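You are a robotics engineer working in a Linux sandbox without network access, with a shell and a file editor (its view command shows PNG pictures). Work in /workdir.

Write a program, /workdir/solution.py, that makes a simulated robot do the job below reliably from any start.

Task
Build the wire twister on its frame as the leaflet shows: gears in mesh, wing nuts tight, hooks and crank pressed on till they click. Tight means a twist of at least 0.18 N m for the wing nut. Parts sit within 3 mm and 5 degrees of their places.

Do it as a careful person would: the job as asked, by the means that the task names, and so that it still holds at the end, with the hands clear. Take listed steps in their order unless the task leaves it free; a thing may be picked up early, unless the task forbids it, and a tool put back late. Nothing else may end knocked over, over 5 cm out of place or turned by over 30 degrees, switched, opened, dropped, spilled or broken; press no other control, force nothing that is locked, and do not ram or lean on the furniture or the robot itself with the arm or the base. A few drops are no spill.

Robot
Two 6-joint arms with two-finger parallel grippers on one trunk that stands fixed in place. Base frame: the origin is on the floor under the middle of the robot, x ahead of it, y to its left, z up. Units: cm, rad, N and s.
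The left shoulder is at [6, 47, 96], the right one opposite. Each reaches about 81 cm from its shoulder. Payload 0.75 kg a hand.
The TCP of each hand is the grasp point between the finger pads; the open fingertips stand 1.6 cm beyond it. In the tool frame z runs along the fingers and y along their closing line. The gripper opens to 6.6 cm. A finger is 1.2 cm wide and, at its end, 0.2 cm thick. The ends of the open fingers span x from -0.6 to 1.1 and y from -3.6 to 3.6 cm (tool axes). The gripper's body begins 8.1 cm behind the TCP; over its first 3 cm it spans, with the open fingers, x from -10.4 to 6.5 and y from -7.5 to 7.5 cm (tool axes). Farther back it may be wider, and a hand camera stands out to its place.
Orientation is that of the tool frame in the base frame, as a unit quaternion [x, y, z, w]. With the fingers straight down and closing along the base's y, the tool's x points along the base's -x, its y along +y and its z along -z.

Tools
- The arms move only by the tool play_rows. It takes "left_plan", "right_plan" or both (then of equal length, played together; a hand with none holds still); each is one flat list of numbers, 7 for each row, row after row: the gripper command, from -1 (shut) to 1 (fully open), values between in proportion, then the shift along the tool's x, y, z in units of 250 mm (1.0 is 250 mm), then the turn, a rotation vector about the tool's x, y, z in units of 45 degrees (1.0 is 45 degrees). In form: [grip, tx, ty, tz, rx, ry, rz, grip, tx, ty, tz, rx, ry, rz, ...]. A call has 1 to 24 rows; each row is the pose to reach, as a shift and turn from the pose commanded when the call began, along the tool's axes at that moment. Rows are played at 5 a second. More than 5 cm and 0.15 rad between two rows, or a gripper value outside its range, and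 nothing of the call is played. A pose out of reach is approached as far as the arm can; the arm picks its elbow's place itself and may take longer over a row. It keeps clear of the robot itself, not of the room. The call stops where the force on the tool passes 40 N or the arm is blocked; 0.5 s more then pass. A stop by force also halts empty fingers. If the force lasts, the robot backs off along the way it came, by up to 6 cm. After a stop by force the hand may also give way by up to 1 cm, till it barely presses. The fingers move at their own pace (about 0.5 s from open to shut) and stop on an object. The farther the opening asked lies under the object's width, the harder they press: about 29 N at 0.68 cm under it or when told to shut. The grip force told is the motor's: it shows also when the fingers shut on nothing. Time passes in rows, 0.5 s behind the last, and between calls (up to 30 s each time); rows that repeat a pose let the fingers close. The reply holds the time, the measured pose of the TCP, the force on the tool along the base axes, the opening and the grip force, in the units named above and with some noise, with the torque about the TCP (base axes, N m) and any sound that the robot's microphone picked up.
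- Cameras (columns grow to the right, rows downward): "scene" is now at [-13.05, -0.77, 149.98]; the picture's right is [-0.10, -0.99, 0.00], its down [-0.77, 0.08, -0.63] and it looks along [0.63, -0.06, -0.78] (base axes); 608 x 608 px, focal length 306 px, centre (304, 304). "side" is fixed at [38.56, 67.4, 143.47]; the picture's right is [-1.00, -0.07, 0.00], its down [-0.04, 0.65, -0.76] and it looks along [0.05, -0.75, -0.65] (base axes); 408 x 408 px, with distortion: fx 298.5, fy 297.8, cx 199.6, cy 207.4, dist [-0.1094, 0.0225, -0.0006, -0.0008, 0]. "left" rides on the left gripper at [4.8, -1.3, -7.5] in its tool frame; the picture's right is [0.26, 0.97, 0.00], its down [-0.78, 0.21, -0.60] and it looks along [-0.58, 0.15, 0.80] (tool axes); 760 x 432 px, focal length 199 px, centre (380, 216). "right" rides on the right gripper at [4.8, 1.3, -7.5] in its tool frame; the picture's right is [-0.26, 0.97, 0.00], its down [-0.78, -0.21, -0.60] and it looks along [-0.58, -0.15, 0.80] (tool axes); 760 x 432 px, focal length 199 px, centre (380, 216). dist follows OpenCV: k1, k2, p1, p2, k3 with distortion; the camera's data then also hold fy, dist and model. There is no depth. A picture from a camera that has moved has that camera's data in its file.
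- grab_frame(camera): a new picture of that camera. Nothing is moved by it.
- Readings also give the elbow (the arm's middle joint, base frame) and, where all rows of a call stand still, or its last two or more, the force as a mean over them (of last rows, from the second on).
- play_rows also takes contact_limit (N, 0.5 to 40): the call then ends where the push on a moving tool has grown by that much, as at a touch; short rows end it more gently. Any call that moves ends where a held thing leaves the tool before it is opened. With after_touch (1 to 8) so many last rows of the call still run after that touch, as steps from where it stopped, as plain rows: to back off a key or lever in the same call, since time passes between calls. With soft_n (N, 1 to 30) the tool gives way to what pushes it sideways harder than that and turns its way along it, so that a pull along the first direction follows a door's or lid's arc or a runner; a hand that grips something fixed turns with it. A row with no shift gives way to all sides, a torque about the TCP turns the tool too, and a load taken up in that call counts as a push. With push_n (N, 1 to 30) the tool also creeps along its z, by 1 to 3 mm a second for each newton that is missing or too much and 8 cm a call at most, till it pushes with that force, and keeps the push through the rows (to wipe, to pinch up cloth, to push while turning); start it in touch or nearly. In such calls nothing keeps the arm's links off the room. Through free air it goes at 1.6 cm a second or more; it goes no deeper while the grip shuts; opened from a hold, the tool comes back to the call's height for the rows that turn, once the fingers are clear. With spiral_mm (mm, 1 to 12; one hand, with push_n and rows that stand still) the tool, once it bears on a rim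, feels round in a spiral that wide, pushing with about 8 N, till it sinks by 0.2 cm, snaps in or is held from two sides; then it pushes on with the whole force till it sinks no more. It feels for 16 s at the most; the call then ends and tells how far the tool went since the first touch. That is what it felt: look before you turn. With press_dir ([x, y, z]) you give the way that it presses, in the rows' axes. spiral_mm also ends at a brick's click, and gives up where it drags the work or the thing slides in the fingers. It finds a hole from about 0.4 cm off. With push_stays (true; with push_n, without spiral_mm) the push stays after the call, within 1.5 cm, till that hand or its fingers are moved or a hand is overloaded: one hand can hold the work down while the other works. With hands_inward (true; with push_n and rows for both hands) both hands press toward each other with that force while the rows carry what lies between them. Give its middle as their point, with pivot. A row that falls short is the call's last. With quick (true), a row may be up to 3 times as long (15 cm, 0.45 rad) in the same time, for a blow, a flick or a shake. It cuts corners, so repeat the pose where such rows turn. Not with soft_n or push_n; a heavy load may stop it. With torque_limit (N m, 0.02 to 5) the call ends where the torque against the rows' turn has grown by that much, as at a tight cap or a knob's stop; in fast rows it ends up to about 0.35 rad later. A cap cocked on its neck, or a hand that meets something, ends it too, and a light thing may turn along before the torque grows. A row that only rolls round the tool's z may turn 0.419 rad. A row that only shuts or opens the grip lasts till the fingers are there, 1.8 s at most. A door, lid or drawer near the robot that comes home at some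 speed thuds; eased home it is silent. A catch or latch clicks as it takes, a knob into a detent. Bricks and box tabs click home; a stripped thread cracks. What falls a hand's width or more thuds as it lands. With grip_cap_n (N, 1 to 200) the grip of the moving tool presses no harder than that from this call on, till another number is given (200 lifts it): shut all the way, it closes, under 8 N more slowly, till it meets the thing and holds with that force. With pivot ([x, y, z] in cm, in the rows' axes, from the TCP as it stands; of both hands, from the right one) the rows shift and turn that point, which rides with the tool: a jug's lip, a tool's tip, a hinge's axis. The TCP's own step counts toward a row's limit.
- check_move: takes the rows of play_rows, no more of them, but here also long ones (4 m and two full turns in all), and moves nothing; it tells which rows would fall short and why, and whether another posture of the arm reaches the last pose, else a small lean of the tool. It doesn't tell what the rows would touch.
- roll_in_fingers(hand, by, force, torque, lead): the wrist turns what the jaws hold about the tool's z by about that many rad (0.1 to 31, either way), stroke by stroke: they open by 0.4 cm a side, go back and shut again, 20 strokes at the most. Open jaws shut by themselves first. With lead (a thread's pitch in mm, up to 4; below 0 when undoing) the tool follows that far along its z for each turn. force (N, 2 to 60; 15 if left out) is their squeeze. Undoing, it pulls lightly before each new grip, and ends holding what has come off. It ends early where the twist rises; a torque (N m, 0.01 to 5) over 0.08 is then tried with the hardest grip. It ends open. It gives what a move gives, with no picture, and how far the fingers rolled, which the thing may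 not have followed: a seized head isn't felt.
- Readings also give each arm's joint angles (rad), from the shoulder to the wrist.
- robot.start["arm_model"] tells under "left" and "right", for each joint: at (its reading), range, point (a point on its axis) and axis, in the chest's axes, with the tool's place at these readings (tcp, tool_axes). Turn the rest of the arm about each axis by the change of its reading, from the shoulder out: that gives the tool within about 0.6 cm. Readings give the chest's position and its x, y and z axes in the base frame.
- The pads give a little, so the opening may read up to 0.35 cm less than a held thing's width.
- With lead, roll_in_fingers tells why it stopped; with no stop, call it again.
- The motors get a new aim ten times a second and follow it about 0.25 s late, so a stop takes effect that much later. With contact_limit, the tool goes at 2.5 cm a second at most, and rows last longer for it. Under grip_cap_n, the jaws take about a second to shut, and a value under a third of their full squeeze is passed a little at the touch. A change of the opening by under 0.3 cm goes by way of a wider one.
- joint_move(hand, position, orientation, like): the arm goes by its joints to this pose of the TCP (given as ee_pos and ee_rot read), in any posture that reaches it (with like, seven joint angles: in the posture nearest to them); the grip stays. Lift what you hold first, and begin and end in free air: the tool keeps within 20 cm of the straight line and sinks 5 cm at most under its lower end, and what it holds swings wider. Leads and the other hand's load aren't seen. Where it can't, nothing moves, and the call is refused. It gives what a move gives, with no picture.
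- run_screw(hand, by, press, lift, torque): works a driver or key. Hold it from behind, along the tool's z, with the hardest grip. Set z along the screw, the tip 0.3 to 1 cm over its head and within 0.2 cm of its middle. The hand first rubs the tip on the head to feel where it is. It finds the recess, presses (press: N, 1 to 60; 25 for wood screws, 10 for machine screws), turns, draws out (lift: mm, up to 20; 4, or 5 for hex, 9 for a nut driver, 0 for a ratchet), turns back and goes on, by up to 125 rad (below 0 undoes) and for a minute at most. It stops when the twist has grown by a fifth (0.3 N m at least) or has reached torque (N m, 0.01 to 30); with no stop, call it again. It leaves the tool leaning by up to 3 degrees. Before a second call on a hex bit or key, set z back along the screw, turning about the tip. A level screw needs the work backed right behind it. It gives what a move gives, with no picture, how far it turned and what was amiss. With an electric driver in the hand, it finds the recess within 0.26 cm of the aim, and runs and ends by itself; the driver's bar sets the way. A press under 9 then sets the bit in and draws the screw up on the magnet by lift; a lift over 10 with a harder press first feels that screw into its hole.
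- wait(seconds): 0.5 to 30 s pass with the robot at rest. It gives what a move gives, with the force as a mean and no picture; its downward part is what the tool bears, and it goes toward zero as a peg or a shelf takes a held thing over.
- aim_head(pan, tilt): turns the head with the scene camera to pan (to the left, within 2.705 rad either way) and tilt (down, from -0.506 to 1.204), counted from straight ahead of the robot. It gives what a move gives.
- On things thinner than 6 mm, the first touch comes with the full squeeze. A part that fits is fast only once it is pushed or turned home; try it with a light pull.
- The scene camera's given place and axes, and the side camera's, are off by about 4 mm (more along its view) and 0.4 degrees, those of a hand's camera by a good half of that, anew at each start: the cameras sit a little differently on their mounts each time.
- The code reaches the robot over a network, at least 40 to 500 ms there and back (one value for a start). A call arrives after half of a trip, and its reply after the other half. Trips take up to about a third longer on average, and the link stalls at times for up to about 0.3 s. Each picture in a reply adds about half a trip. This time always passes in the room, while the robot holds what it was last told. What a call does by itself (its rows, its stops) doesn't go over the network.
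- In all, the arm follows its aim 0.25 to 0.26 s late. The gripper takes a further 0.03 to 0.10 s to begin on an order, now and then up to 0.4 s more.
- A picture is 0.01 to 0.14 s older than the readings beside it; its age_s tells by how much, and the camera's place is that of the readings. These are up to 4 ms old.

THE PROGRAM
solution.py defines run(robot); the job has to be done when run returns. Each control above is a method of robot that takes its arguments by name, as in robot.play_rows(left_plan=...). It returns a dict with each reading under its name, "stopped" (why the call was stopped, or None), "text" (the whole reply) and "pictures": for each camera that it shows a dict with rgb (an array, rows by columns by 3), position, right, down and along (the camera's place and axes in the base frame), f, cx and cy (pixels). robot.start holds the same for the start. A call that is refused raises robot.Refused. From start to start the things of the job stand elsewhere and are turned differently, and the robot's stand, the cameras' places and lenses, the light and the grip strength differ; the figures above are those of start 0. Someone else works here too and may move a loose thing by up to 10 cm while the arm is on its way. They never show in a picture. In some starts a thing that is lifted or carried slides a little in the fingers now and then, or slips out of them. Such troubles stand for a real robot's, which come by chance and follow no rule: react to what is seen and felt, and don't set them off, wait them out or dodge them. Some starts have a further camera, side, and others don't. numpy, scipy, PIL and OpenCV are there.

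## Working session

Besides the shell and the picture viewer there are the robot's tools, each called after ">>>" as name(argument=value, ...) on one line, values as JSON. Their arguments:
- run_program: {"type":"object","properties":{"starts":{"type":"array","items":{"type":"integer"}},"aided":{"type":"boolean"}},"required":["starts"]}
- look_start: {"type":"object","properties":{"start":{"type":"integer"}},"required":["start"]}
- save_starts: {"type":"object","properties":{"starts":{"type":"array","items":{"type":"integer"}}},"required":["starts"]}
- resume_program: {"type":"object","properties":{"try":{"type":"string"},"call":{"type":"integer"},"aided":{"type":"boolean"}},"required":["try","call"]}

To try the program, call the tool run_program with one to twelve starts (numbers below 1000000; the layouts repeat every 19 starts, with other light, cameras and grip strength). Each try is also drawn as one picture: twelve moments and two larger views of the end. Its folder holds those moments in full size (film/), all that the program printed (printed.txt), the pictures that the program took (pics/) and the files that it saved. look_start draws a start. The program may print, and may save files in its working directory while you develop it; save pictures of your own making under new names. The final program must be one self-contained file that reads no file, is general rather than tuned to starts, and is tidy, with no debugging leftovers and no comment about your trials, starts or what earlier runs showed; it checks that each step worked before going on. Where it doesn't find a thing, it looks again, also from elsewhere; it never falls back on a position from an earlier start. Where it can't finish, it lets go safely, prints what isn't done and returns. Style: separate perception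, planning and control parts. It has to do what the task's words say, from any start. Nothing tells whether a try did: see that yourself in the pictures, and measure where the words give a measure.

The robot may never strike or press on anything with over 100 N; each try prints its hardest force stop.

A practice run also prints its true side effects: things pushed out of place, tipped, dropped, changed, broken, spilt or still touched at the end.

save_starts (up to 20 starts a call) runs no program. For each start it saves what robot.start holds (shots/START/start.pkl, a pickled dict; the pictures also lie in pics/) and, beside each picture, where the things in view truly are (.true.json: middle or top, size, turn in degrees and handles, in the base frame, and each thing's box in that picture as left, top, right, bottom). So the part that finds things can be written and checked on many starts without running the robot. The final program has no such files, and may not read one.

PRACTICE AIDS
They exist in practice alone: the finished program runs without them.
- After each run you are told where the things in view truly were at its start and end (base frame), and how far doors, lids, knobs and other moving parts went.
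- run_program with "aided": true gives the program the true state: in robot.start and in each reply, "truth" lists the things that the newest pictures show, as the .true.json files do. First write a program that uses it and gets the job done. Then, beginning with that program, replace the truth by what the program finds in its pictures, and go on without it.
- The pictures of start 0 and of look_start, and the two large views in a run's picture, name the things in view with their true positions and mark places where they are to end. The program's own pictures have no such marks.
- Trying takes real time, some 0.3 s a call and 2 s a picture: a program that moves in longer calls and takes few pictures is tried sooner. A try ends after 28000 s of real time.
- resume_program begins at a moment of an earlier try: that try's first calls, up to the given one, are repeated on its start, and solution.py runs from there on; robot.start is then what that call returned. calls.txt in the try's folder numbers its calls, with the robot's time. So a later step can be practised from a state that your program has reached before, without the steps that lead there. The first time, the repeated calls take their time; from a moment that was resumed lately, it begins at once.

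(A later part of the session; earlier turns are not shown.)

>>> run_program(starts=[0,3])

```text
start 0: the program ran to its end; ended at 199 s after 66 calls; force stops 0; side effects: none; picture: runs/012_start0/film.png
truly, at the start (base frame, cm): flanged bush middle [35.6, 25.4, 75.5], turned -86.0 degrees; flanged bush middle [36.0, 20.4, 75.5], turned -86.0 degrees; flanged bush middle [36.4, 15.5, 75.5], turned -86.0 degrees; flanged bush middle [36.7, 10.5, 75.5], turned -86.0 degrees; flanged bush middle [37.1, 5.5, 75.5], turned -86.0 degrees; large gear middle [67.1, -22.8, 76.6], turned -85.0 degrees; small gear middle [57.2, -22.3, 77.0], turned -85.0 degrees; small gear middle [61.1, -27.8, 77.0], turned -85.0 degrees; small gear middle [58.2, -33.8, 77.0], turned -85.0 degrees; crank gear middle [67.8, -31.6, 77.0], turned -85.0 degrees; spacer sleeve middle [46.9, 29.6, 75.1], turned -109.0 degrees; spacer sleeve middle [51.8, 22.5, 75.1], turned -58.0 degrees; gear cover middle [62.8, 15.4, 75.2], turned -93.0 degrees; wing nut middle [42.2, -22.3, 75.0], turned -79.0 degrees; wing nut middle [46.2, -18.9, 75.0], turned -93.0 degrees; wire hook middle [47.6, -40.6, 76.1], turned -94.0 degrees
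truly, at the end (base frame, cm): flanged bush middle [35.6, 25.4, 75.5], turned -86.0 degrees; flanged bush middle [36.0, 20.4, 75.5], turned -86.0 degrees; flanged bush middle [36.4, 15.5, 75.5], turned -86.0 degrees; flanged bush middle [36.7, 10.5, 75.5], turned -86.0 degrees; flanged bush middle [37.1, 5.5, 75.5], turned -86.0 degrees; large gear middle [67.1, -22.8, 76.6], turned -85.0 degrees; small gear middle [57.2, -22.3, 77.0], turned -85.0 degrees; small gear middle [61.1, -27.8, 77.0], turned -85.0 degrees; small gear middle [58.2, -33.8, 77.0], turned -85.0 degrees; crank gear middle [67.8, -31.6, 77.0], turned -85.0 degrees; spacer sleeve middle [46.9, 29.6, 75.1], turned -109.0 degrees; spacer sleeve middle [51.8, 22.5, 75.1], turned -58.0 degrees; gear cover middle [62.8, 15.4, 75.2], turned -93.0 degrees; wing nut middle [42.2, -22.3, 75.0], turned -79.0 degrees; wing nut middle [46.2, -18.9, 75.0], turned -93.0 degrees; wire hook middle [47.6, -40.6, 76.1], turned -94.0 degrees
^^^^^^^^^^^^^^
  File "solution.py", line 1267, in install
    self.put_in(transfer, self.pick(transfer), goal, yaw is not None)
                          ~~~~~~~~~^^^^^^^^^^
  File "solution.py", line 1197, in pick
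    raise Setback(f"the {shape.name} is gone")
<run_path>.Setback: the bush is gone

start 3: the program ran to its end; ended at 244 s after 80 calls; force stops 0; side effects: none; picture: runs/012_start3/film.png
truly, at the start (base frame, cm): flanged bush middle [38.1, 27.1, 75.5], turned -99.0 degrees; flanged bush middle [37.3, 22.2, 75.5], turned -99.0 degrees; flanged bush middle [36.5, 17.2, 75.5], turned -99.0 degrees; flanged bush middle [35.7, 12.3, 75.5], turned -99.0 degrees; flanged bush middle [35.0, 7.4, 75.5], turned -99.0 degrees; large gear middle [62.1, -23.7, 76.6], turned -92.0 degrees; small gear middle [52.3, -22.0, 77.0], turned -92.0 degrees; small gear middle [55.5, -27.9, 77.0], turned -92.0 degrees; small gear middle [51.9, -33.6, 77.0], turned -92.0 degrees; crank gear middle [61.8, -32.5, 77.0], turned -92.0 degrees; spacer sleeve middle [46.7, 22.1, 75.1], turned -90.0 degrees; spacer sleeve middle [70.0, 22.1, 75.1], turned -79.0 degrees; gear cover middle [59.6, 17.1, 75.2], turned -91.0 degrees; wing nut middle [39.7, -18.8, 75.0], turned -75.0 degrees; wing nut middle [35.7, -20.7, 75.0], turned -90.0 degrees; wire hook middle [36.4, -38.6, 76.1], turned -78.0 degrees
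truly, at the end (base frame, cm): flanged bush middle [38.1, 27.1, 75.5], turned -99.0 degrees; flanged bush middle [37.3, 22.2, 75.5], turned -99.0 degrees; flanged bush middle [36.5, 17.2, 75.5], turned -99.0 degrees; flanged bush middle [35.7, 12.3, 75.5], turned -99.0 degrees; flanged bush middle [35.0, 7.4, 75.5], turned -99.0 degrees; large gear middle [62.1, -23.7, 76.6], turned -92.0 degrees; small gear middle [52.3, -22.0, 77.0], turned -92.0 degrees; small gear middle [55.5, -27.9, 77.0], turned -92.0 degrees; small gear middle [51.9, -33.6, 77.0], turned -92.0 degrees; crank gear middle [61.8, -32.5, 77.0], turned -92.0 degrees; spacer sleeve middle [46.7, 22.1, 75.1], turned -90.0 degrees; spacer sleeve middle [70.0, 22.1, 75.1], turned -79.0 degrees; gear cover middle [59.6, 17.1, 75.2], turned -91.0 degrees; wing nut middle [39.7, -18.8, 75.0], turned -75.0 degrees; wing nut middle [35.7, -20.7, 75.0], turned -90.0 degrees; wire hook middle [36.4, -38.6, 76.1], turned -78.0 degrees
^^^^^^^^^^^^^^
  File "solution.py", line 1267, in install
    self.put_in(transfer, self.pick(transfer), goal, yaw is not None)
                          ~~~~~~~~~^^^^^^^^^^
  File "solution.py", line 1197, in pick
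    raise Setback(f"the {shape.name} is gone")
<run_path>.Setback: the bush is gone
```

```bash
cd /workdir && ls && ls runs/012_start0 runs/012_start0/pics && cat runs/012_start0/log.txt
```

```text
build.sh
dev.py
devlib.py
fitlib.py
lib.py
mont.py
off.py
pics
prog.py
runs
shots
solution.py
src
start0
v
runs/012_start0:
calls.txt
d001.png
dev.pkl
film
film.png
log.txt
pics
printed.txt
solution.py

runs/012_start0/pics:
000_left.json
000_left.png
000_right.json
000_right.png
000_scene.json
000_scene.png
000_side.json
000_side.png
005_scene.json
005_scene.png
008_left.json
008_left.png
010_left.json
010_left.png
013_left.json
013_left.png
016_left.json
016_left.png
019_left.json
019_left.png
021_left.json
021_left.png
024_left.json
024_left.png
029_right.json
029_right.png
032_right.json
032_right.png
034_right.json
034_right.png
037_right.json
037_right.png
041_right.json
041_right.png
044_right.json
044_right.png
047_right.json
047_right.png
051_right.json
051_right.png
053_right.json
053_right.png
056_right.json
056_right.png
059_left.json
059_left.png
062_left.json
062_left.png
064_left.json
064_left.png
068_right.json
068_right.png
070_right.json
070_right.png
073_right.json
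073_right.png
076_left.json
076_left.png
079_left.json
079_left.png
081_left.json
081_left.png
085_right.json
085_right.png
c5   TEXT play_rows left joints allow a turn about the tool's z of: [2.967, -2.967]
c7   TEXT play_rows left joints allow a turn about the tool's z of: [2.269, -3.665]
c9   TEXT play_rows left joints allow a turn about the tool's z of: [2.967, -2.967]
c11   TEXT play_rows left joints allow a turn about the tool's z of: [3.665, -2.269]
c13   TEXT play_rows left joints allow a turn about the tool's z of: [1.92, -4.014]
c15   TEXT play_rows left joints allow a turn about the tool's z of: [2.967, -2.967]
c17   TEXT play_rows left joints allow a turn about the tool's z of: [4.014, -2.094]
c19   TEXT play_rows left joints allow a turn about the tool's z of: [3.84, -2.094]
c21   TEXT play_rows right joints allow a turn about the tool's z of: [2.967, -2.967]
c23   TEXT play_rows right joints allow a turn about the tool's z of: [2.269, -3.665]
c25   TEXT play_rows right joints allow a turn about the tool's z of: [2.967, -2.967]
c27   TEXT play_rows right joints allow a turn about the tool's z of: [3.665, -2.269]
c29   TEXT play_rows right joints allow a turn about the tool's z of: [1.92, -4.189]
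c30   TEXT play_rows right joints allow a turn about the tool's z of: [1.92, -4.189]
c32   TEXT play_rows right joints allow a turn about the tool's z of: [3.142, -2.967]
c34   TEXT play_rows right joints allow a turn about the tool's z of: [4.189, -1.745]
c35 calibrated 0.83 [56.1  -3.45 76.54] 0.23
c36   TEXT play_rows right joints allow a turn about the tool's z of: [2.443, -3.491]
c37   TEXT play_rows right joints allow a turn about the tool's z of: [2.443, -3.491]
c39   TEXT play_rows right joints allow a turn about the tool's z of: [2.618, -3.491]
c41   TEXT play_rows right joints allow a turn about the tool's z of: [2.443, -3.491]
c44   TEXT play_rows left joints allow a turn about the tool's z of: [3.665, -2.269]
c46   TEXT play_rows left joints allow a turn about the tool's z of: [3.665, -2.443]
c48   TEXT play_rows left joints allow a turn about the tool's z of: [3.665, -2.443]
c49 stock ((bush 36.00 15.40 1.06) (bush 36.70 5.40 1.04) (bush 36.40 10.40 0.98) (bush 35.60 20.40 0.97) (bush 63.10 40.40 0.51) (large  66.60 -22.70 0.97) (crank  67.30 -31.40 0.65) (small  56.70 -22.20 1.15) (small  57.80 -33.70 1.14) (small  60.60 -27.70 1.12) (sleeve 46.40 29.50 1.04) (sleeve 51.40 22.50 1.01) (cover 62.50 16.90 1.16) (wing n 45.70 -18.80 0.88) (wing n 41.80 -22.20 0.88) (hook 54.30 -44.20 1.06) (hook 47.30 -40.50 0.98) (hook 66.70 -44.10 0.90))
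c51   TEXT play_rows right joints allow a turn about the tool's z of: [2.269, -3.84]
c53   TEXT play_rows right joints allow a turn about the tool's z of: [2.269, -3.665]
c55   TEXT play_rows right joints allow a turn about the tool's z of: [2.269, -3.665]
c58   TEXT play_rows left joints allow a turn about the tool's z of: [3.491, -2.618]
c60   TEXT play_rows left joints allow a turn about the tool's z of: [3.316, -2.618]
c62   TEXT play_rows left joints allow a turn about the tool's z of: [3.316, -2.618]
c63 stock ((bush 35.20 25.30 1.22) (bush 36.40 10.20 1.10) (bush 35.60 20.30 1.10) (bush 36.00 15.30 1.08) (bush 36.80 5.20 1.05) (large  66.60 -22.70 0.97) (crank  67.40 -31.30 0.68) (small  56.70 -22.20 1.15) (small  57.80 -33.70 1.14) (small  60.60 -27.70 1.12) (sleeve 46.40 29.50 1.04) (sleeve 51.40 22.50 1.01) (cover 62.50 16.90 1.16) (wing n 45.70 -18.80 0.88) (wing n 41.80 -22.20 0.88) (hook 47.30 -40.50 1.10) (hook 54.30 -44.20 1.06) (hook 66.70 -44.10 0.90) (crank 50.70 -30.30 0.92))
c63 PLAN bush (0 -4.86) right [15.   59.44 37.67] 0.17
c65   TEXT play_rows right joints allow a turn about the tool's z of: [2.967, -2.967]
c66 look 0.00 [-1.0 3.7 0.0 mm 0.0 -0.0 -0.0 deg] #1
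c66 Traceback (most recent call last):
  File "solution.py", line 1341, in run
    (globals().get("experiment") or _run)(_Counted(robot))
    ~~~~~~~~~~~~~~~~~~~~~~~~~~~~~~~~~~~~~^^^^^^^^^^^^^^^^^
  File "solution.py", line 1287, in run
    Job(robot).build()
    ~~~~~~~~~~~~~~~~^^
  File "solution.py", line 1280, in build
    self.install(BUSHES, HOLES[name], -1.2)
    ~~~~~~~~~~~~^^^^^^^^^^^^^^^^^^^^^^^^^^^
  File "solution.py", line 1267, in install
    self.put_in(transfer, self.pick(transfer), goal, yaw is not None)
                          ~~~~~~~~~^^^^^^^^^^
  File "solution.py", line 1197, in pick
    raise Setback(f"the {shape.name} is gone")
<run_path>.Setback: the bush is gone
```

```bash
cd /workdir && cat src/a_geometry.py src/b_shapes.py src/c_kit.py
```

```text
"""Builds the wire twister of the leaflet on its frame.

The program has five parts: geometry (poses, arm kinematics, shapes of the kit), perception,
planning, control and the job itself. Units are cm, rad, N and s. A pose is a 4 x 4 matrix.
"""
import itertools
from dataclasses import dataclass, field

import cv2
import numpy as np
from scipy.optimize import least_squares
from scipy.spatial.transform import Rotation

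# ======================================================================================
# Geometry: poses
# ======================================================================================

DEG = np.pi / 180
UP = np.array([0.0, 0.0, 1.0])


class Setback(Exception):
    """A step did not work out."""


def pose(position=(0, 0, 0), rotation=None):
    result = np.eye(4)
    result[:3, 3] = position
    if rotation is not None:
        result[:3, :3] = rotation
    return result


def turn(vector):
    return cv2.Rodrigues(np.array(vector, float))[0]


def turn_vector(rotation):
    return Rotation.from_matrix(rotation[:3, :3]).as_rotvec()


def about_z(angle):
    c, s = np.cos(angle), np.sin(angle)
    return np.array([[c, -s, 0], [s, c, 0], [0, 0, 1]])


def about_y(angle):
    c, s = np.cos(angle), np.sin(angle)
    return np.array([[c, 0, s], [0, 1, 0], [-s, 0, c]])


def inverse(frame):
    return pose(-frame[:3, :3].T @ frame[:3, 3], frame[:3, :3].T)


def apply(frame, points):
    return np.asarray(points, float) @ frame[:3, :3].T + frame[:3, 3]


def shifted(frame, shift):
    return pose(frame[:3, 3] + shift, frame[:3, :3])


def raised(frame, height):
    return shifted(frame, height * UP)


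def nudged(frame, change):
    """The pose shifted by change[:3] and turned about its origin by change[3:], in outer axes."""
    return pose(frame[:3, 3] + change[:3], turn(change[3:6]) @ frame[:3, :3])


def difference(goal, start):
    """The change that nudges start into goal."""
    return np.r_[goal[:3, 3] - start[:3, 3], turn_vector(goal[:3, :3] @ start[:3, :3].T)]


def yaw_of(frame):
    return np.arctan2(frame[1, 0] - frame[0, 1], frame[0, 0] + frame[1, 1])


def lean_of(frame):
    return np.arccos(np.clip(frame[2, 2], -1, 1))


def spacing(a, b):
    """Level distance between two poses."""
    return np.linalg.norm(a[:2, 3] - b[:2, 3])


def wrap(angle, period=2 * np.pi):
    return (angle + period / 2) % period - period / 2


def unit(vectors):
    return vectors / np.maximum(np.linalg.norm(vectors, axis=-1, keepdims=True), 1e-9)


def ramp(value, low, high):
    return np.clip((value - low) / (high - low), 0, 1)


def ring(radius, height, count, centre=(0, 0)):
    angles = np.arange(count) * 2 * np.pi / count
    return np.c_[centre[0] + radius * np.cos(angles), centre[1] + radius * np.sin(angles),
                 np.full(count, height)]


# ======================================================================================
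# Geometry: the arms
# ======================================================================================

SHOULDERS = {"left": np.array([6.0, 47.0, 96.0]), "right": np.array([6.0, -47.0, 96.0])}
JOINT_SIGNS = {"left": np.array([-1, 1, 1, -1, 1, -1]), "right": np.ones(6)}
UPPER_ARM = np.array([5.95, 0.0, 30.0])
FOREARM = 30.0
HAND_LENGTH = 19.97
FINGERS_DOWN = np.diag([-1.0, 1.0, -1.0])
FULL_OPENING = 6.6


def links(joints):
    """Elbow, wrist and TCP (from the shoulder), the joint axes and the tool's rotation."""
    base = about_z(joints[0])
    forearm = base @ about_y(joints[1] + joints[2])
    rolled = forearm @ about_z(joints[3])
    hand = rolled @ about_y(joints[4])
    elbow = base @ about_y(joints[1]) @ UPPER_ARM
    wrist = elbow + FOREARM * forearm[:, 2]
    points = np.array([elbow, wrist, wrist + HAND_LENGTH * hand[:, 2]])
    axes = np.array([UP, base[:, 1], base[:, 1], forearm[:, 2], rolled[:, 1], hand[:, 2]])
    return points, axes, hand @ about_z(joints[5])


def forward(side, joints):
    points, _, rotation = links(joints)
    return pose(SHOULDERS[side] + points[2], rotation)


def jacobian(joints):
    """Shift and turn of the tool (rows) for a turn of each joint (columns)."""
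    (elbow, wrist, tcp), axes, _ = links(joints)
    pivots = np.array([0 * UP, 0 * UP, elbow, wrist, wrist, wrist])
    return np.c_[np.cross(axes, tcp - pivots), axes].T


def solve_joints(side, tool):
    """Joint angles of the elbow-up posture; out of reach, the elbow is straight."""
    wrist = tool[:3, 3] - HAND_LENGTH * tool[:3, 2] - SHOULDERS[side]
    upper, offset = np.linalg.norm(UPPER_ARM), np.arctan2(UPPER_ARM[0], UPPER_ARM[2])
    bend = np.arccos(np.clip((wrist @ wrist - upper ** 2 - FOREARM ** 2) / (2 * upper * FOREARM), -1, 1))
    base = np.arctan2(wrist[1], wrist[0])
    shoulder = (np.arctan2(np.hypot(*wrist[:2]), wrist[2]) - offset
                - np.arctan2(FOREARM * np.sin(bend), upper + FOREARM * np.cos(bend)))
    rest = (about_z(base) @ about_y(shoulder + bend + offset)).T @ tool[:3, :3]
    return np.array([base, shoulder, bend + offset, np.arctan2(rest[1, 2], rest[0, 2]),
                     np.arccos(np.clip(rest[2, 2], -1, 1)), np.arctan2(rest[2, 1], -rest[2, 0])])


def gravity_levers(joints):
    """For each joint the lever (m) with which the weight beyond it turns it."""
    (elbow, wrist, tcp), axes, _ = links(joints)
    beyond = np.array([0 * UP, (elbow + wrist) / 4 + tcp / 2, 0.4 * wrist + 0.6 * tcp - elbow,
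                       tcp - wrist, tcp - wrist, 0 * UP])
    return (axes[:, 1] * beyond[:, 0] - axes[:, 0] * beyond[:, 1]) / 100


def hand_rotation(azimuth, tilt):
    """Fingers down, closing level, their tips swung out toward the azimuth by the tilt."""
    return about_z(azimuth) @ about_y(-tilt) @ FINGERS_DOWN


def bearing(side, point):
    return np.arctan2(point[1] - SHOULDERS[side][1], point[0] - SHOULDERS[side][0])


# ======================================================================================
# Geometry: shapes, as far as their edges show in a picture
# ======================================================================================

class Lathe:
    """An upright solid of revolution; its profile lists (radius, height) from the bottom up."""

    def __init__(self, profile, centre=(0, 0), rims=None, step=0.22):
        self.radii, self.heights = np.array(profile, float).T
        self.centre, self.step = np.array(centre, float), step
        self.rims = profile if rims is None else rims

    def edges(self):
        return [circle_edge(radius, height, self.centre, self.step) for radius, height in self.rims]

    def silhouette(self, eye):
        away = eye[:2] - self.centre
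        distance, azimuth = np.linalg.norm(away), np.arctan2(away[1], away[0])
        found = []
        for r0, r1, z0, z1 in zip(self.radii, self.radii[1:], self.heights, self.heights[1:]):
            if z1 - z0 < self.step:
                continue
            cosine = (r0 + (r1 - r0) / (z1 - z0) * (eye[2] - z0)) / max(distance, 1e-6)
            if abs(cosine) < 1:
                for angle in azimuth + np.arccos(cosine) * np.array([-1, 1]):
                    out = np.array([np.cos(angle), np.sin(angle)])
                    found.append(line_edge(np.r_[self.centre + r0 * out, z0],
                                           np.r_[self.centre + r1 * out, z1], self.step))
        return found

    def contains(self, points):
        radius = np.interp(points[..., 2], self.heights, self.radii, left=0, right=0)
        between = (points[..., 2] > self.heights[0] + 0.02) & (points[..., 2] < self.heights[-1] - 0.02)
        return between & (np.linalg.norm(points[..., :2] - self.centre, axis=-1) < radius - 0.02)

    def hull(self):
        return np.vstack([ring(r, z, 12, self.centre) for r, z in zip(self.radii, self.heights)])


class Prism:
    """A polygon drawn out between two heights, in axes that may be turned against the shape's."""
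    GRID = 0.02

    def __init__(self, polygon, bottom, top, axes=np.eye(3), step=0.22, faces=(0, 1), corners=True):
        self.polygon, self.levels = np.array(polygon, float), (bottom, top)
        self.axes, self.step, self.faces, self.corners = axes, step, faces, corners
        self.origin = self.polygon.min(0) - 3 * self.GRID
        cells = np.round((self.polygon - self.origin) / self.GRID).astype(np.int32)
        mask = cv2.fillPoly(np.zeros(cells.max(0)[::-1] + 4, np.uint8), [cells], 1)
        self.mask = cv2.erode(mask, np.ones((3, 3))).astype(bool)

    def edges(self):
        found = []
        for a, b in zip(self.polygon, np.roll(self.polygon, -1, 0)):
            found += [line_edge(np.r_[a, self.levels[face]], np.r_[b, self.levels[face]], self.step)
                      for face in self.faces]
            if self.corners:
                found.append(line_edge(np.r_[a, self.levels[0]], np.r_[a, self.levels[1]], self.step))
        return [(points @ self.axes.T, tangents @ self.axes.T) for points, tangents in found]

    def silhouette(self, eye):
        return []

    def contains(self, points):
        local = points @ self.axes
        cells = np.clip(np.round((local[..., :2] - self.origin) / self.GRID).astype(int),
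                        0, np.array(self.mask.shape[::-1]) - 1)
        return (self.mask[cells[..., 1], cells[..., 0]]
                & (local[..., 2] > self.levels[0] + 0.02) & (local[..., 2] < self.levels[1] - 0.02))

    def hull(self):
        return np.vstack([np.c_[self.polygon, np.full(len(self.polygon), z)] for z in self.levels]) @ self.axes.T


def circle_edge(radius, height, centre=(0, 0), step=0.22):
    points = ring(radius, height, max(10, int(2 * np.pi * radius / step)), centre)
    return points, unit(np.cross(UP, points - np.r_[centre, height]))


def line_edge(start, end, step=0.22):
    start, end = np.array(start, float), np.array(end, float)
    count = max(1, round(np.linalg.norm(end - start) / step))
    return (start + np.outer((np.arange(count) + 0.5) / count, end - start),
            np.tile(unit(end - start), (count, 1)))


def rectangle(x0, x1, y0, y1):
    return [(x0, y0), (x1, y0), (x1, y1), (x0, y1)]


class Shape:
    """Solids, further edges on them (marks) and spots of known colour (paint)."""
    SIGHT_STEPS = np.geomspace(0.08, 6, 22)

    def __init__(self, name, solids, marks=(), paint=None, period=0.0, slack=0.65, clarity=0.75):
        self.name, self.solids, self.paint = name, solids, paint or {}
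        self.period = period  # the turn after which it looks the same; 0 for a round thing
        self.slack = slack  # how far from its origin the middle of its colour may seem to be
        self.clarity = clarity  # the share of its edges and colours that a good picture shows
        self.edges = [edge for solid in solids for edge in solid.edges()] + list(marks)

    def contains(self, points):
        inside = np.zeros(points.shape[:-1], bool)
        for solid in self.solids:
            inside |= solid.contains(points)
        return inside

    def in_sight(self, points, eye):
        rays = points[:, None] + unit(eye - points)[:, None] * self.SIGHT_STEPS[:, None]
        return ~self.contains(rays).any(1)

    def contour(self, eye):
        """Points and tangents of the edges that are seen from the eye, all in the shape's axes."""
        edges = self.edges + [edge for solid in self.solids for edge in solid.silhouette(eye)]
        points, tangents = (np.vstack(column) for column in zip(*edges))
        seen = self.in_sight(points, eye)
        seen &= np.abs(np.sum(tangents * unit(eye - points), axis=1)) < 0.97
        return points[seen], tangents[seen]


# ======================================================================================
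# Geometry: the kit and the fingers
# ======================================================================================

TABLE_HEIGHT = 74.0
BOARD_HEIGHT = 2.6
BENCH = ((28, 78), (-58, 42))  # the stretch of table, in x and y, on which things are looked for

# The frame's origin is on top of its board, over the middle hole; x points away from the robot.
# A part's origin is the middle of its underside.
HOLES = {"middle": (0, 0), "left": (0, 4.26), "far": (3.689, -2.13), "near": (-3.689, -2.13),
         "crank": (0, -4.86)}
STUDS = {"far": (4.7, 5.12), "near": (-4.7, -8.18)}
STUD_HEIGHT = 3.75
GEAR_MODULE = 0.3
GEAR_PIN = 1.6
WHEEL_TOP = 2.4
COVER_THICKNESS = 0.8


def stud(centre):
    return Lathe([(0.39, 0), (0.39, STUD_HEIGHT - 0.1), (0.29, STUD_HEIGHT)], centre,
                 rims=[(0.39, 0), (0.29, STUD_HEIGHT)], step=0.3)


def gear_shape(name, teeth, height, colour):
    pitch = GEAR_MODULE * teeth / 2
    tooth = np.array([(pitch - 0.38, -0.21), (pitch, -0.2), (pitch + 0.3, -0.09),
                      (pitch + 0.3, 0.09), (pitch, 0.2), (pitch - 0.38, 0.21)])
    outline = np.vstack([tooth @ about_z(2 * np.pi * k / teeth)[:2, :2].T for k in range(teeth)])
    shaft = Lathe([(0.59, WHEEL_TOP), (0.59, height - 0.1), (0.48, height)],
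                  rims=[(0.59, WHEEL_TOP), (0.48, height)])
    return Shape(name, [Prism(outline, GEAR_PIN, WHEEL_TOP, corners=False), shaft],
                 paint={colour: ring(pitch - 0.55, WHEEL_TOP, 12), "other": ring(pitch + 1.2, GEAR_PIN, 12)},
                 period=2 * np.pi / teeth, slack=0.4 + 0.25 * pitch, clarity=0.55)


def nut_shape():
    wing = np.array([(0.75, 0.38), (1.8, 0.9), (1.8, 1.9), (1.55, 2.1), (1.1, 2.1), (0.66, 1.15)])
    upright = np.array([[1.0, 0, 0], [0, 0, -1], [0, 1, 0]])
    wings = [Prism(wing * [sign, 1], -0.19, 0.19, upright, corners=False) for sign in (1, -1)]
    return Shape("wing nut", [Lathe([(0.83, 0), (0.67, 1.15)])] + wings, [circle_edge(0.42, 1.15)],
                 paint={"steel": ring(0.45, 1.15, 8), "table": ring(2.4, 0, 12)}, period=np.pi, slack=0.9, clarity=0.55)


FRAME = Shape("frame",
              [Prism(rectangle(-6.6, 6.6, -10.29, 7.29), -2.0, 0, step=0.6, faces=(1,), corners=False)]
              + [stud(centre) for centre in STUDS.values()],
              [circle_edge(0.72, 0, centre) for centre in HOLES.values()],
              paint={"pale": ring(5.9, 0, 16, (0, -1.5)), "other": ring(12, -BOARD_HEIGHT, 16, (0, -1.5))},
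              period=2 * np.pi, slack=3.5, clarity=0.7)
BUSH = Shape("bush", [Lathe([(0.7, 0.9), (0.7, 1.2), (1.0, 1.2), (1.0, 1.8)], rims=[(1.0, 1.2), (1.0, 1.8)])],
             [circle_edge(0.54, 1.8)], paint={"yellow": ring(0.7, 1.8, 8), "other": ring(1.9, 0.8, 12)})
LARGE_GEAR = gear_shape("large gear", 18, 4.1, "yellow")
CRANK_GEAR = gear_shape("crank gear", 14, 4.9, "red")
SMALL_GEAR = gear_shape("small gear", 10, 4.9, "white")
SLEEVE = Shape("sleeve", [Lathe([(0.9, 0), (0.9, 2.2)])], [circle_edge(0.54, 2.2)],
               paint={"steel": ring(0.7, 2.2, 8), "table": ring(2.0, 0, 12)})
COVER = Shape("cover", [Lathe([(1.2, 1.0), (1.2, 2.4), (1.1, 2.5)], rims=[(1.2, 1.0), (1.15, 2.47)])],
              Prism(rectangle(-6.2, 6.2, -9.7, 6.7), 0, COVER_THICKNESS, step=0.7, corners=False).edges()
              + [circle_edge(0.66, COVER_THICKNESS, HOLES[name], 0.4) for name in HOLES if name != "middle"],
              paint={"black": ring(0.6, 2.2, 8), "other": ring(2.6, 0.8, 12)},
              period=2 * np.pi, clarity=0.5)
NUT = nut_shape()
HOOK = Shape("hook", [Lathe([(0.93, 0), (0.93, 1.6), (0.4, 2.1)], rims=[(0.93, 0), (0.93, 1.6)])],
             paint={"blue": ring(0.55, 1.3, 8), "other": ring(2.0, 0, 12)})
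CRANK = Shape("crank", [Lathe([(1.08, 0), (1.08, 1.45)]), Prism(rectangle(0.8, 3.0, -0.58, 0.58), 0.1, 0.75),
                        Lathe([(0.66, 1.1), (0.66, 3.5), (0.45, 3.7)], (2.42, 0), rims=[(0.45, 3.7)])],
              paint={"black": ring(0.5, 1.1, 8), "other": ring(2.2, 0, 12), "red": ring(0.3, 3.3, 4, (2.42, 0))},
              period=2 * np.pi, slack=1.4, clarity=0.62)


@dataclass(eq=False)
class Kind:
    """A sort of part, and how it is taken and put in."""
    shape: Shape
    count: int
    rest: float  # height of its underside over the table where it is laid out
    width: float  # between the fingers
    tips: float  # height of the fingertips over its underside when they hold it
    depth: float  # how far it slides into or onto its place
    pillars: tuple  # upright cylinders (x, y, radius, height) that it fills
    sideways: float = None  # how far the hand's azimuth may be from its own x (None: any way)
    facing: float = 0.0  # the turn from its own x to that azimuth

    @property
    def height(self):
        return max(pillar[3] for pillar in self.pillars)


BUSHES = Kind(BUSH, 5, 0.6, 2.0, 1.3, 1.2, ((0, 0, 1.0, 1.8),))
LARGE_GEARS = Kind(LARGE_GEAR, 1, 0.6, 1.2, 2.65, 1.6, ((0, 0, 3.0, WHEEL_TOP), (0, 0, 0.6, 4.1)))
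CRANK_GEARS = Kind(CRANK_GEAR, 1, 0.6, 1.2, 3.0, 1.6, ((0, 0, 2.4, WHEEL_TOP), (0, 0, 0.6, 4.9)))
SMALL_GEARS = Kind(SMALL_GEAR, 3, 0.6, 1.2, 3.0, 1.6, ((0, 0, 1.8, WHEEL_TOP), (0, 0, 0.6, 4.9)))
SLEEVES = Kind(SLEEVE, 2, 0, 1.8, 0.9, STUD_HEIGHT, ((0, 0, 0.9, 2.2),))
COVERS = Kind(COVER, 1, 0, 2.4, 1.15, 1.7, ((0, 0, 1.2, 2.5), (0, -1.5, 9.0, COVER_THICKNESS)))
NUTS = Kind(NUT, 2, 0, 3.6, 0.6, 0.0, ((0, 0, 0.85, 1.15), (1.2, 0, 0.6, 2.1), (-1.2, 0, 0.6, 2.1)), 0.0, np.pi / 2)
HOOKS = Kind(HOOK, 3, 0, 1.86, 0.4, 0.9, ((0, 0, 0.93, 2.1), (0, 0, 0.75, 4.1)))
CRANKS = Kind(CRANK, 1, 0, 2.16, 0.35, 0.9, ((0, 0, 1.08, 1.45), (1.5, 0, 0.65, 0.75), (2.42, 0, 0.7, 3.7)), 15 * DEG)
KINDS = (BUSHES, LARGE_GEARS, CRANK_GEARS, SMALL_GEARS, SLEEVES, COVERS, NUTS, HOOKS, CRANKS)


@dataclass(eq=False)
class Part:
    kind: Kind
    place: np.ndarray
    score: float = 1.0


# One finger in the tool's axes, with y counted outward from its pad; the tips are off the TCP in x.
FINGER_TIP = np.array([(-0.15, 0, 1.57), (0.8, 0, 1.57), (-0.15, 0.27, 1.57), (0.8, 0.27, 1.57)])
FINGER_HULLS = [
    np.vstack([FINGER_TIP, [(-2.6, 0.65, -5.2), (-2.6, 2.6, -5.2), (1.87, 0.55, -3.6), (1.87, 2.5, -3.6),
                            (1.6, 0.65, -5.4), (1.6, 2.8, -5.4)]]),
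    np.array([(x, y, z) for x, z in ((1.8, -3.5), (2.35, -3.85), (2.62, -4.4), (2.55, -5.0), (1.7, -5.6))
              for y in (0.68, 3.0)]),
    np.array([(x, y, z) for x in (-2.7, 1.9) for y in (0.75, 3.1) for z in (-5.2, -7.2)])]
FINGER_EDGES = [((-0.15, 0, 1.57), (-1.23, 0.29, -1.43)), ((-0.15, 0, 1.57), (0.8, 0, 1.57)),
                ((0.8, 0.27, 1.57), (1.42, 1.54, -1.43))]
FINGER_RAIL = np.array([(x, y, z) for x in (-3, -9) for y in (-12, 12) for z in (-5.6, -7.3)])


def on_fingers(points, opening):
    """Points of the one finger, set on the two fingers of a gripper that is so far open."""
    return [(np.array(points) + [0, opening / 2, 0]) * [1, sign, 1] for sign in (1, -1)]


def hand_hulls(opening):
    return [hull for piece in FINGER_HULLS for hull in on_fingers(piece, opening)] + [FINGER_RAIL]


def finger_shape(opening):
    return Shape("fingers", [], [line_edge(*ends, 0.15) for edge in FINGER_EDGES for ends in on_fingers(edge, opening)])
```

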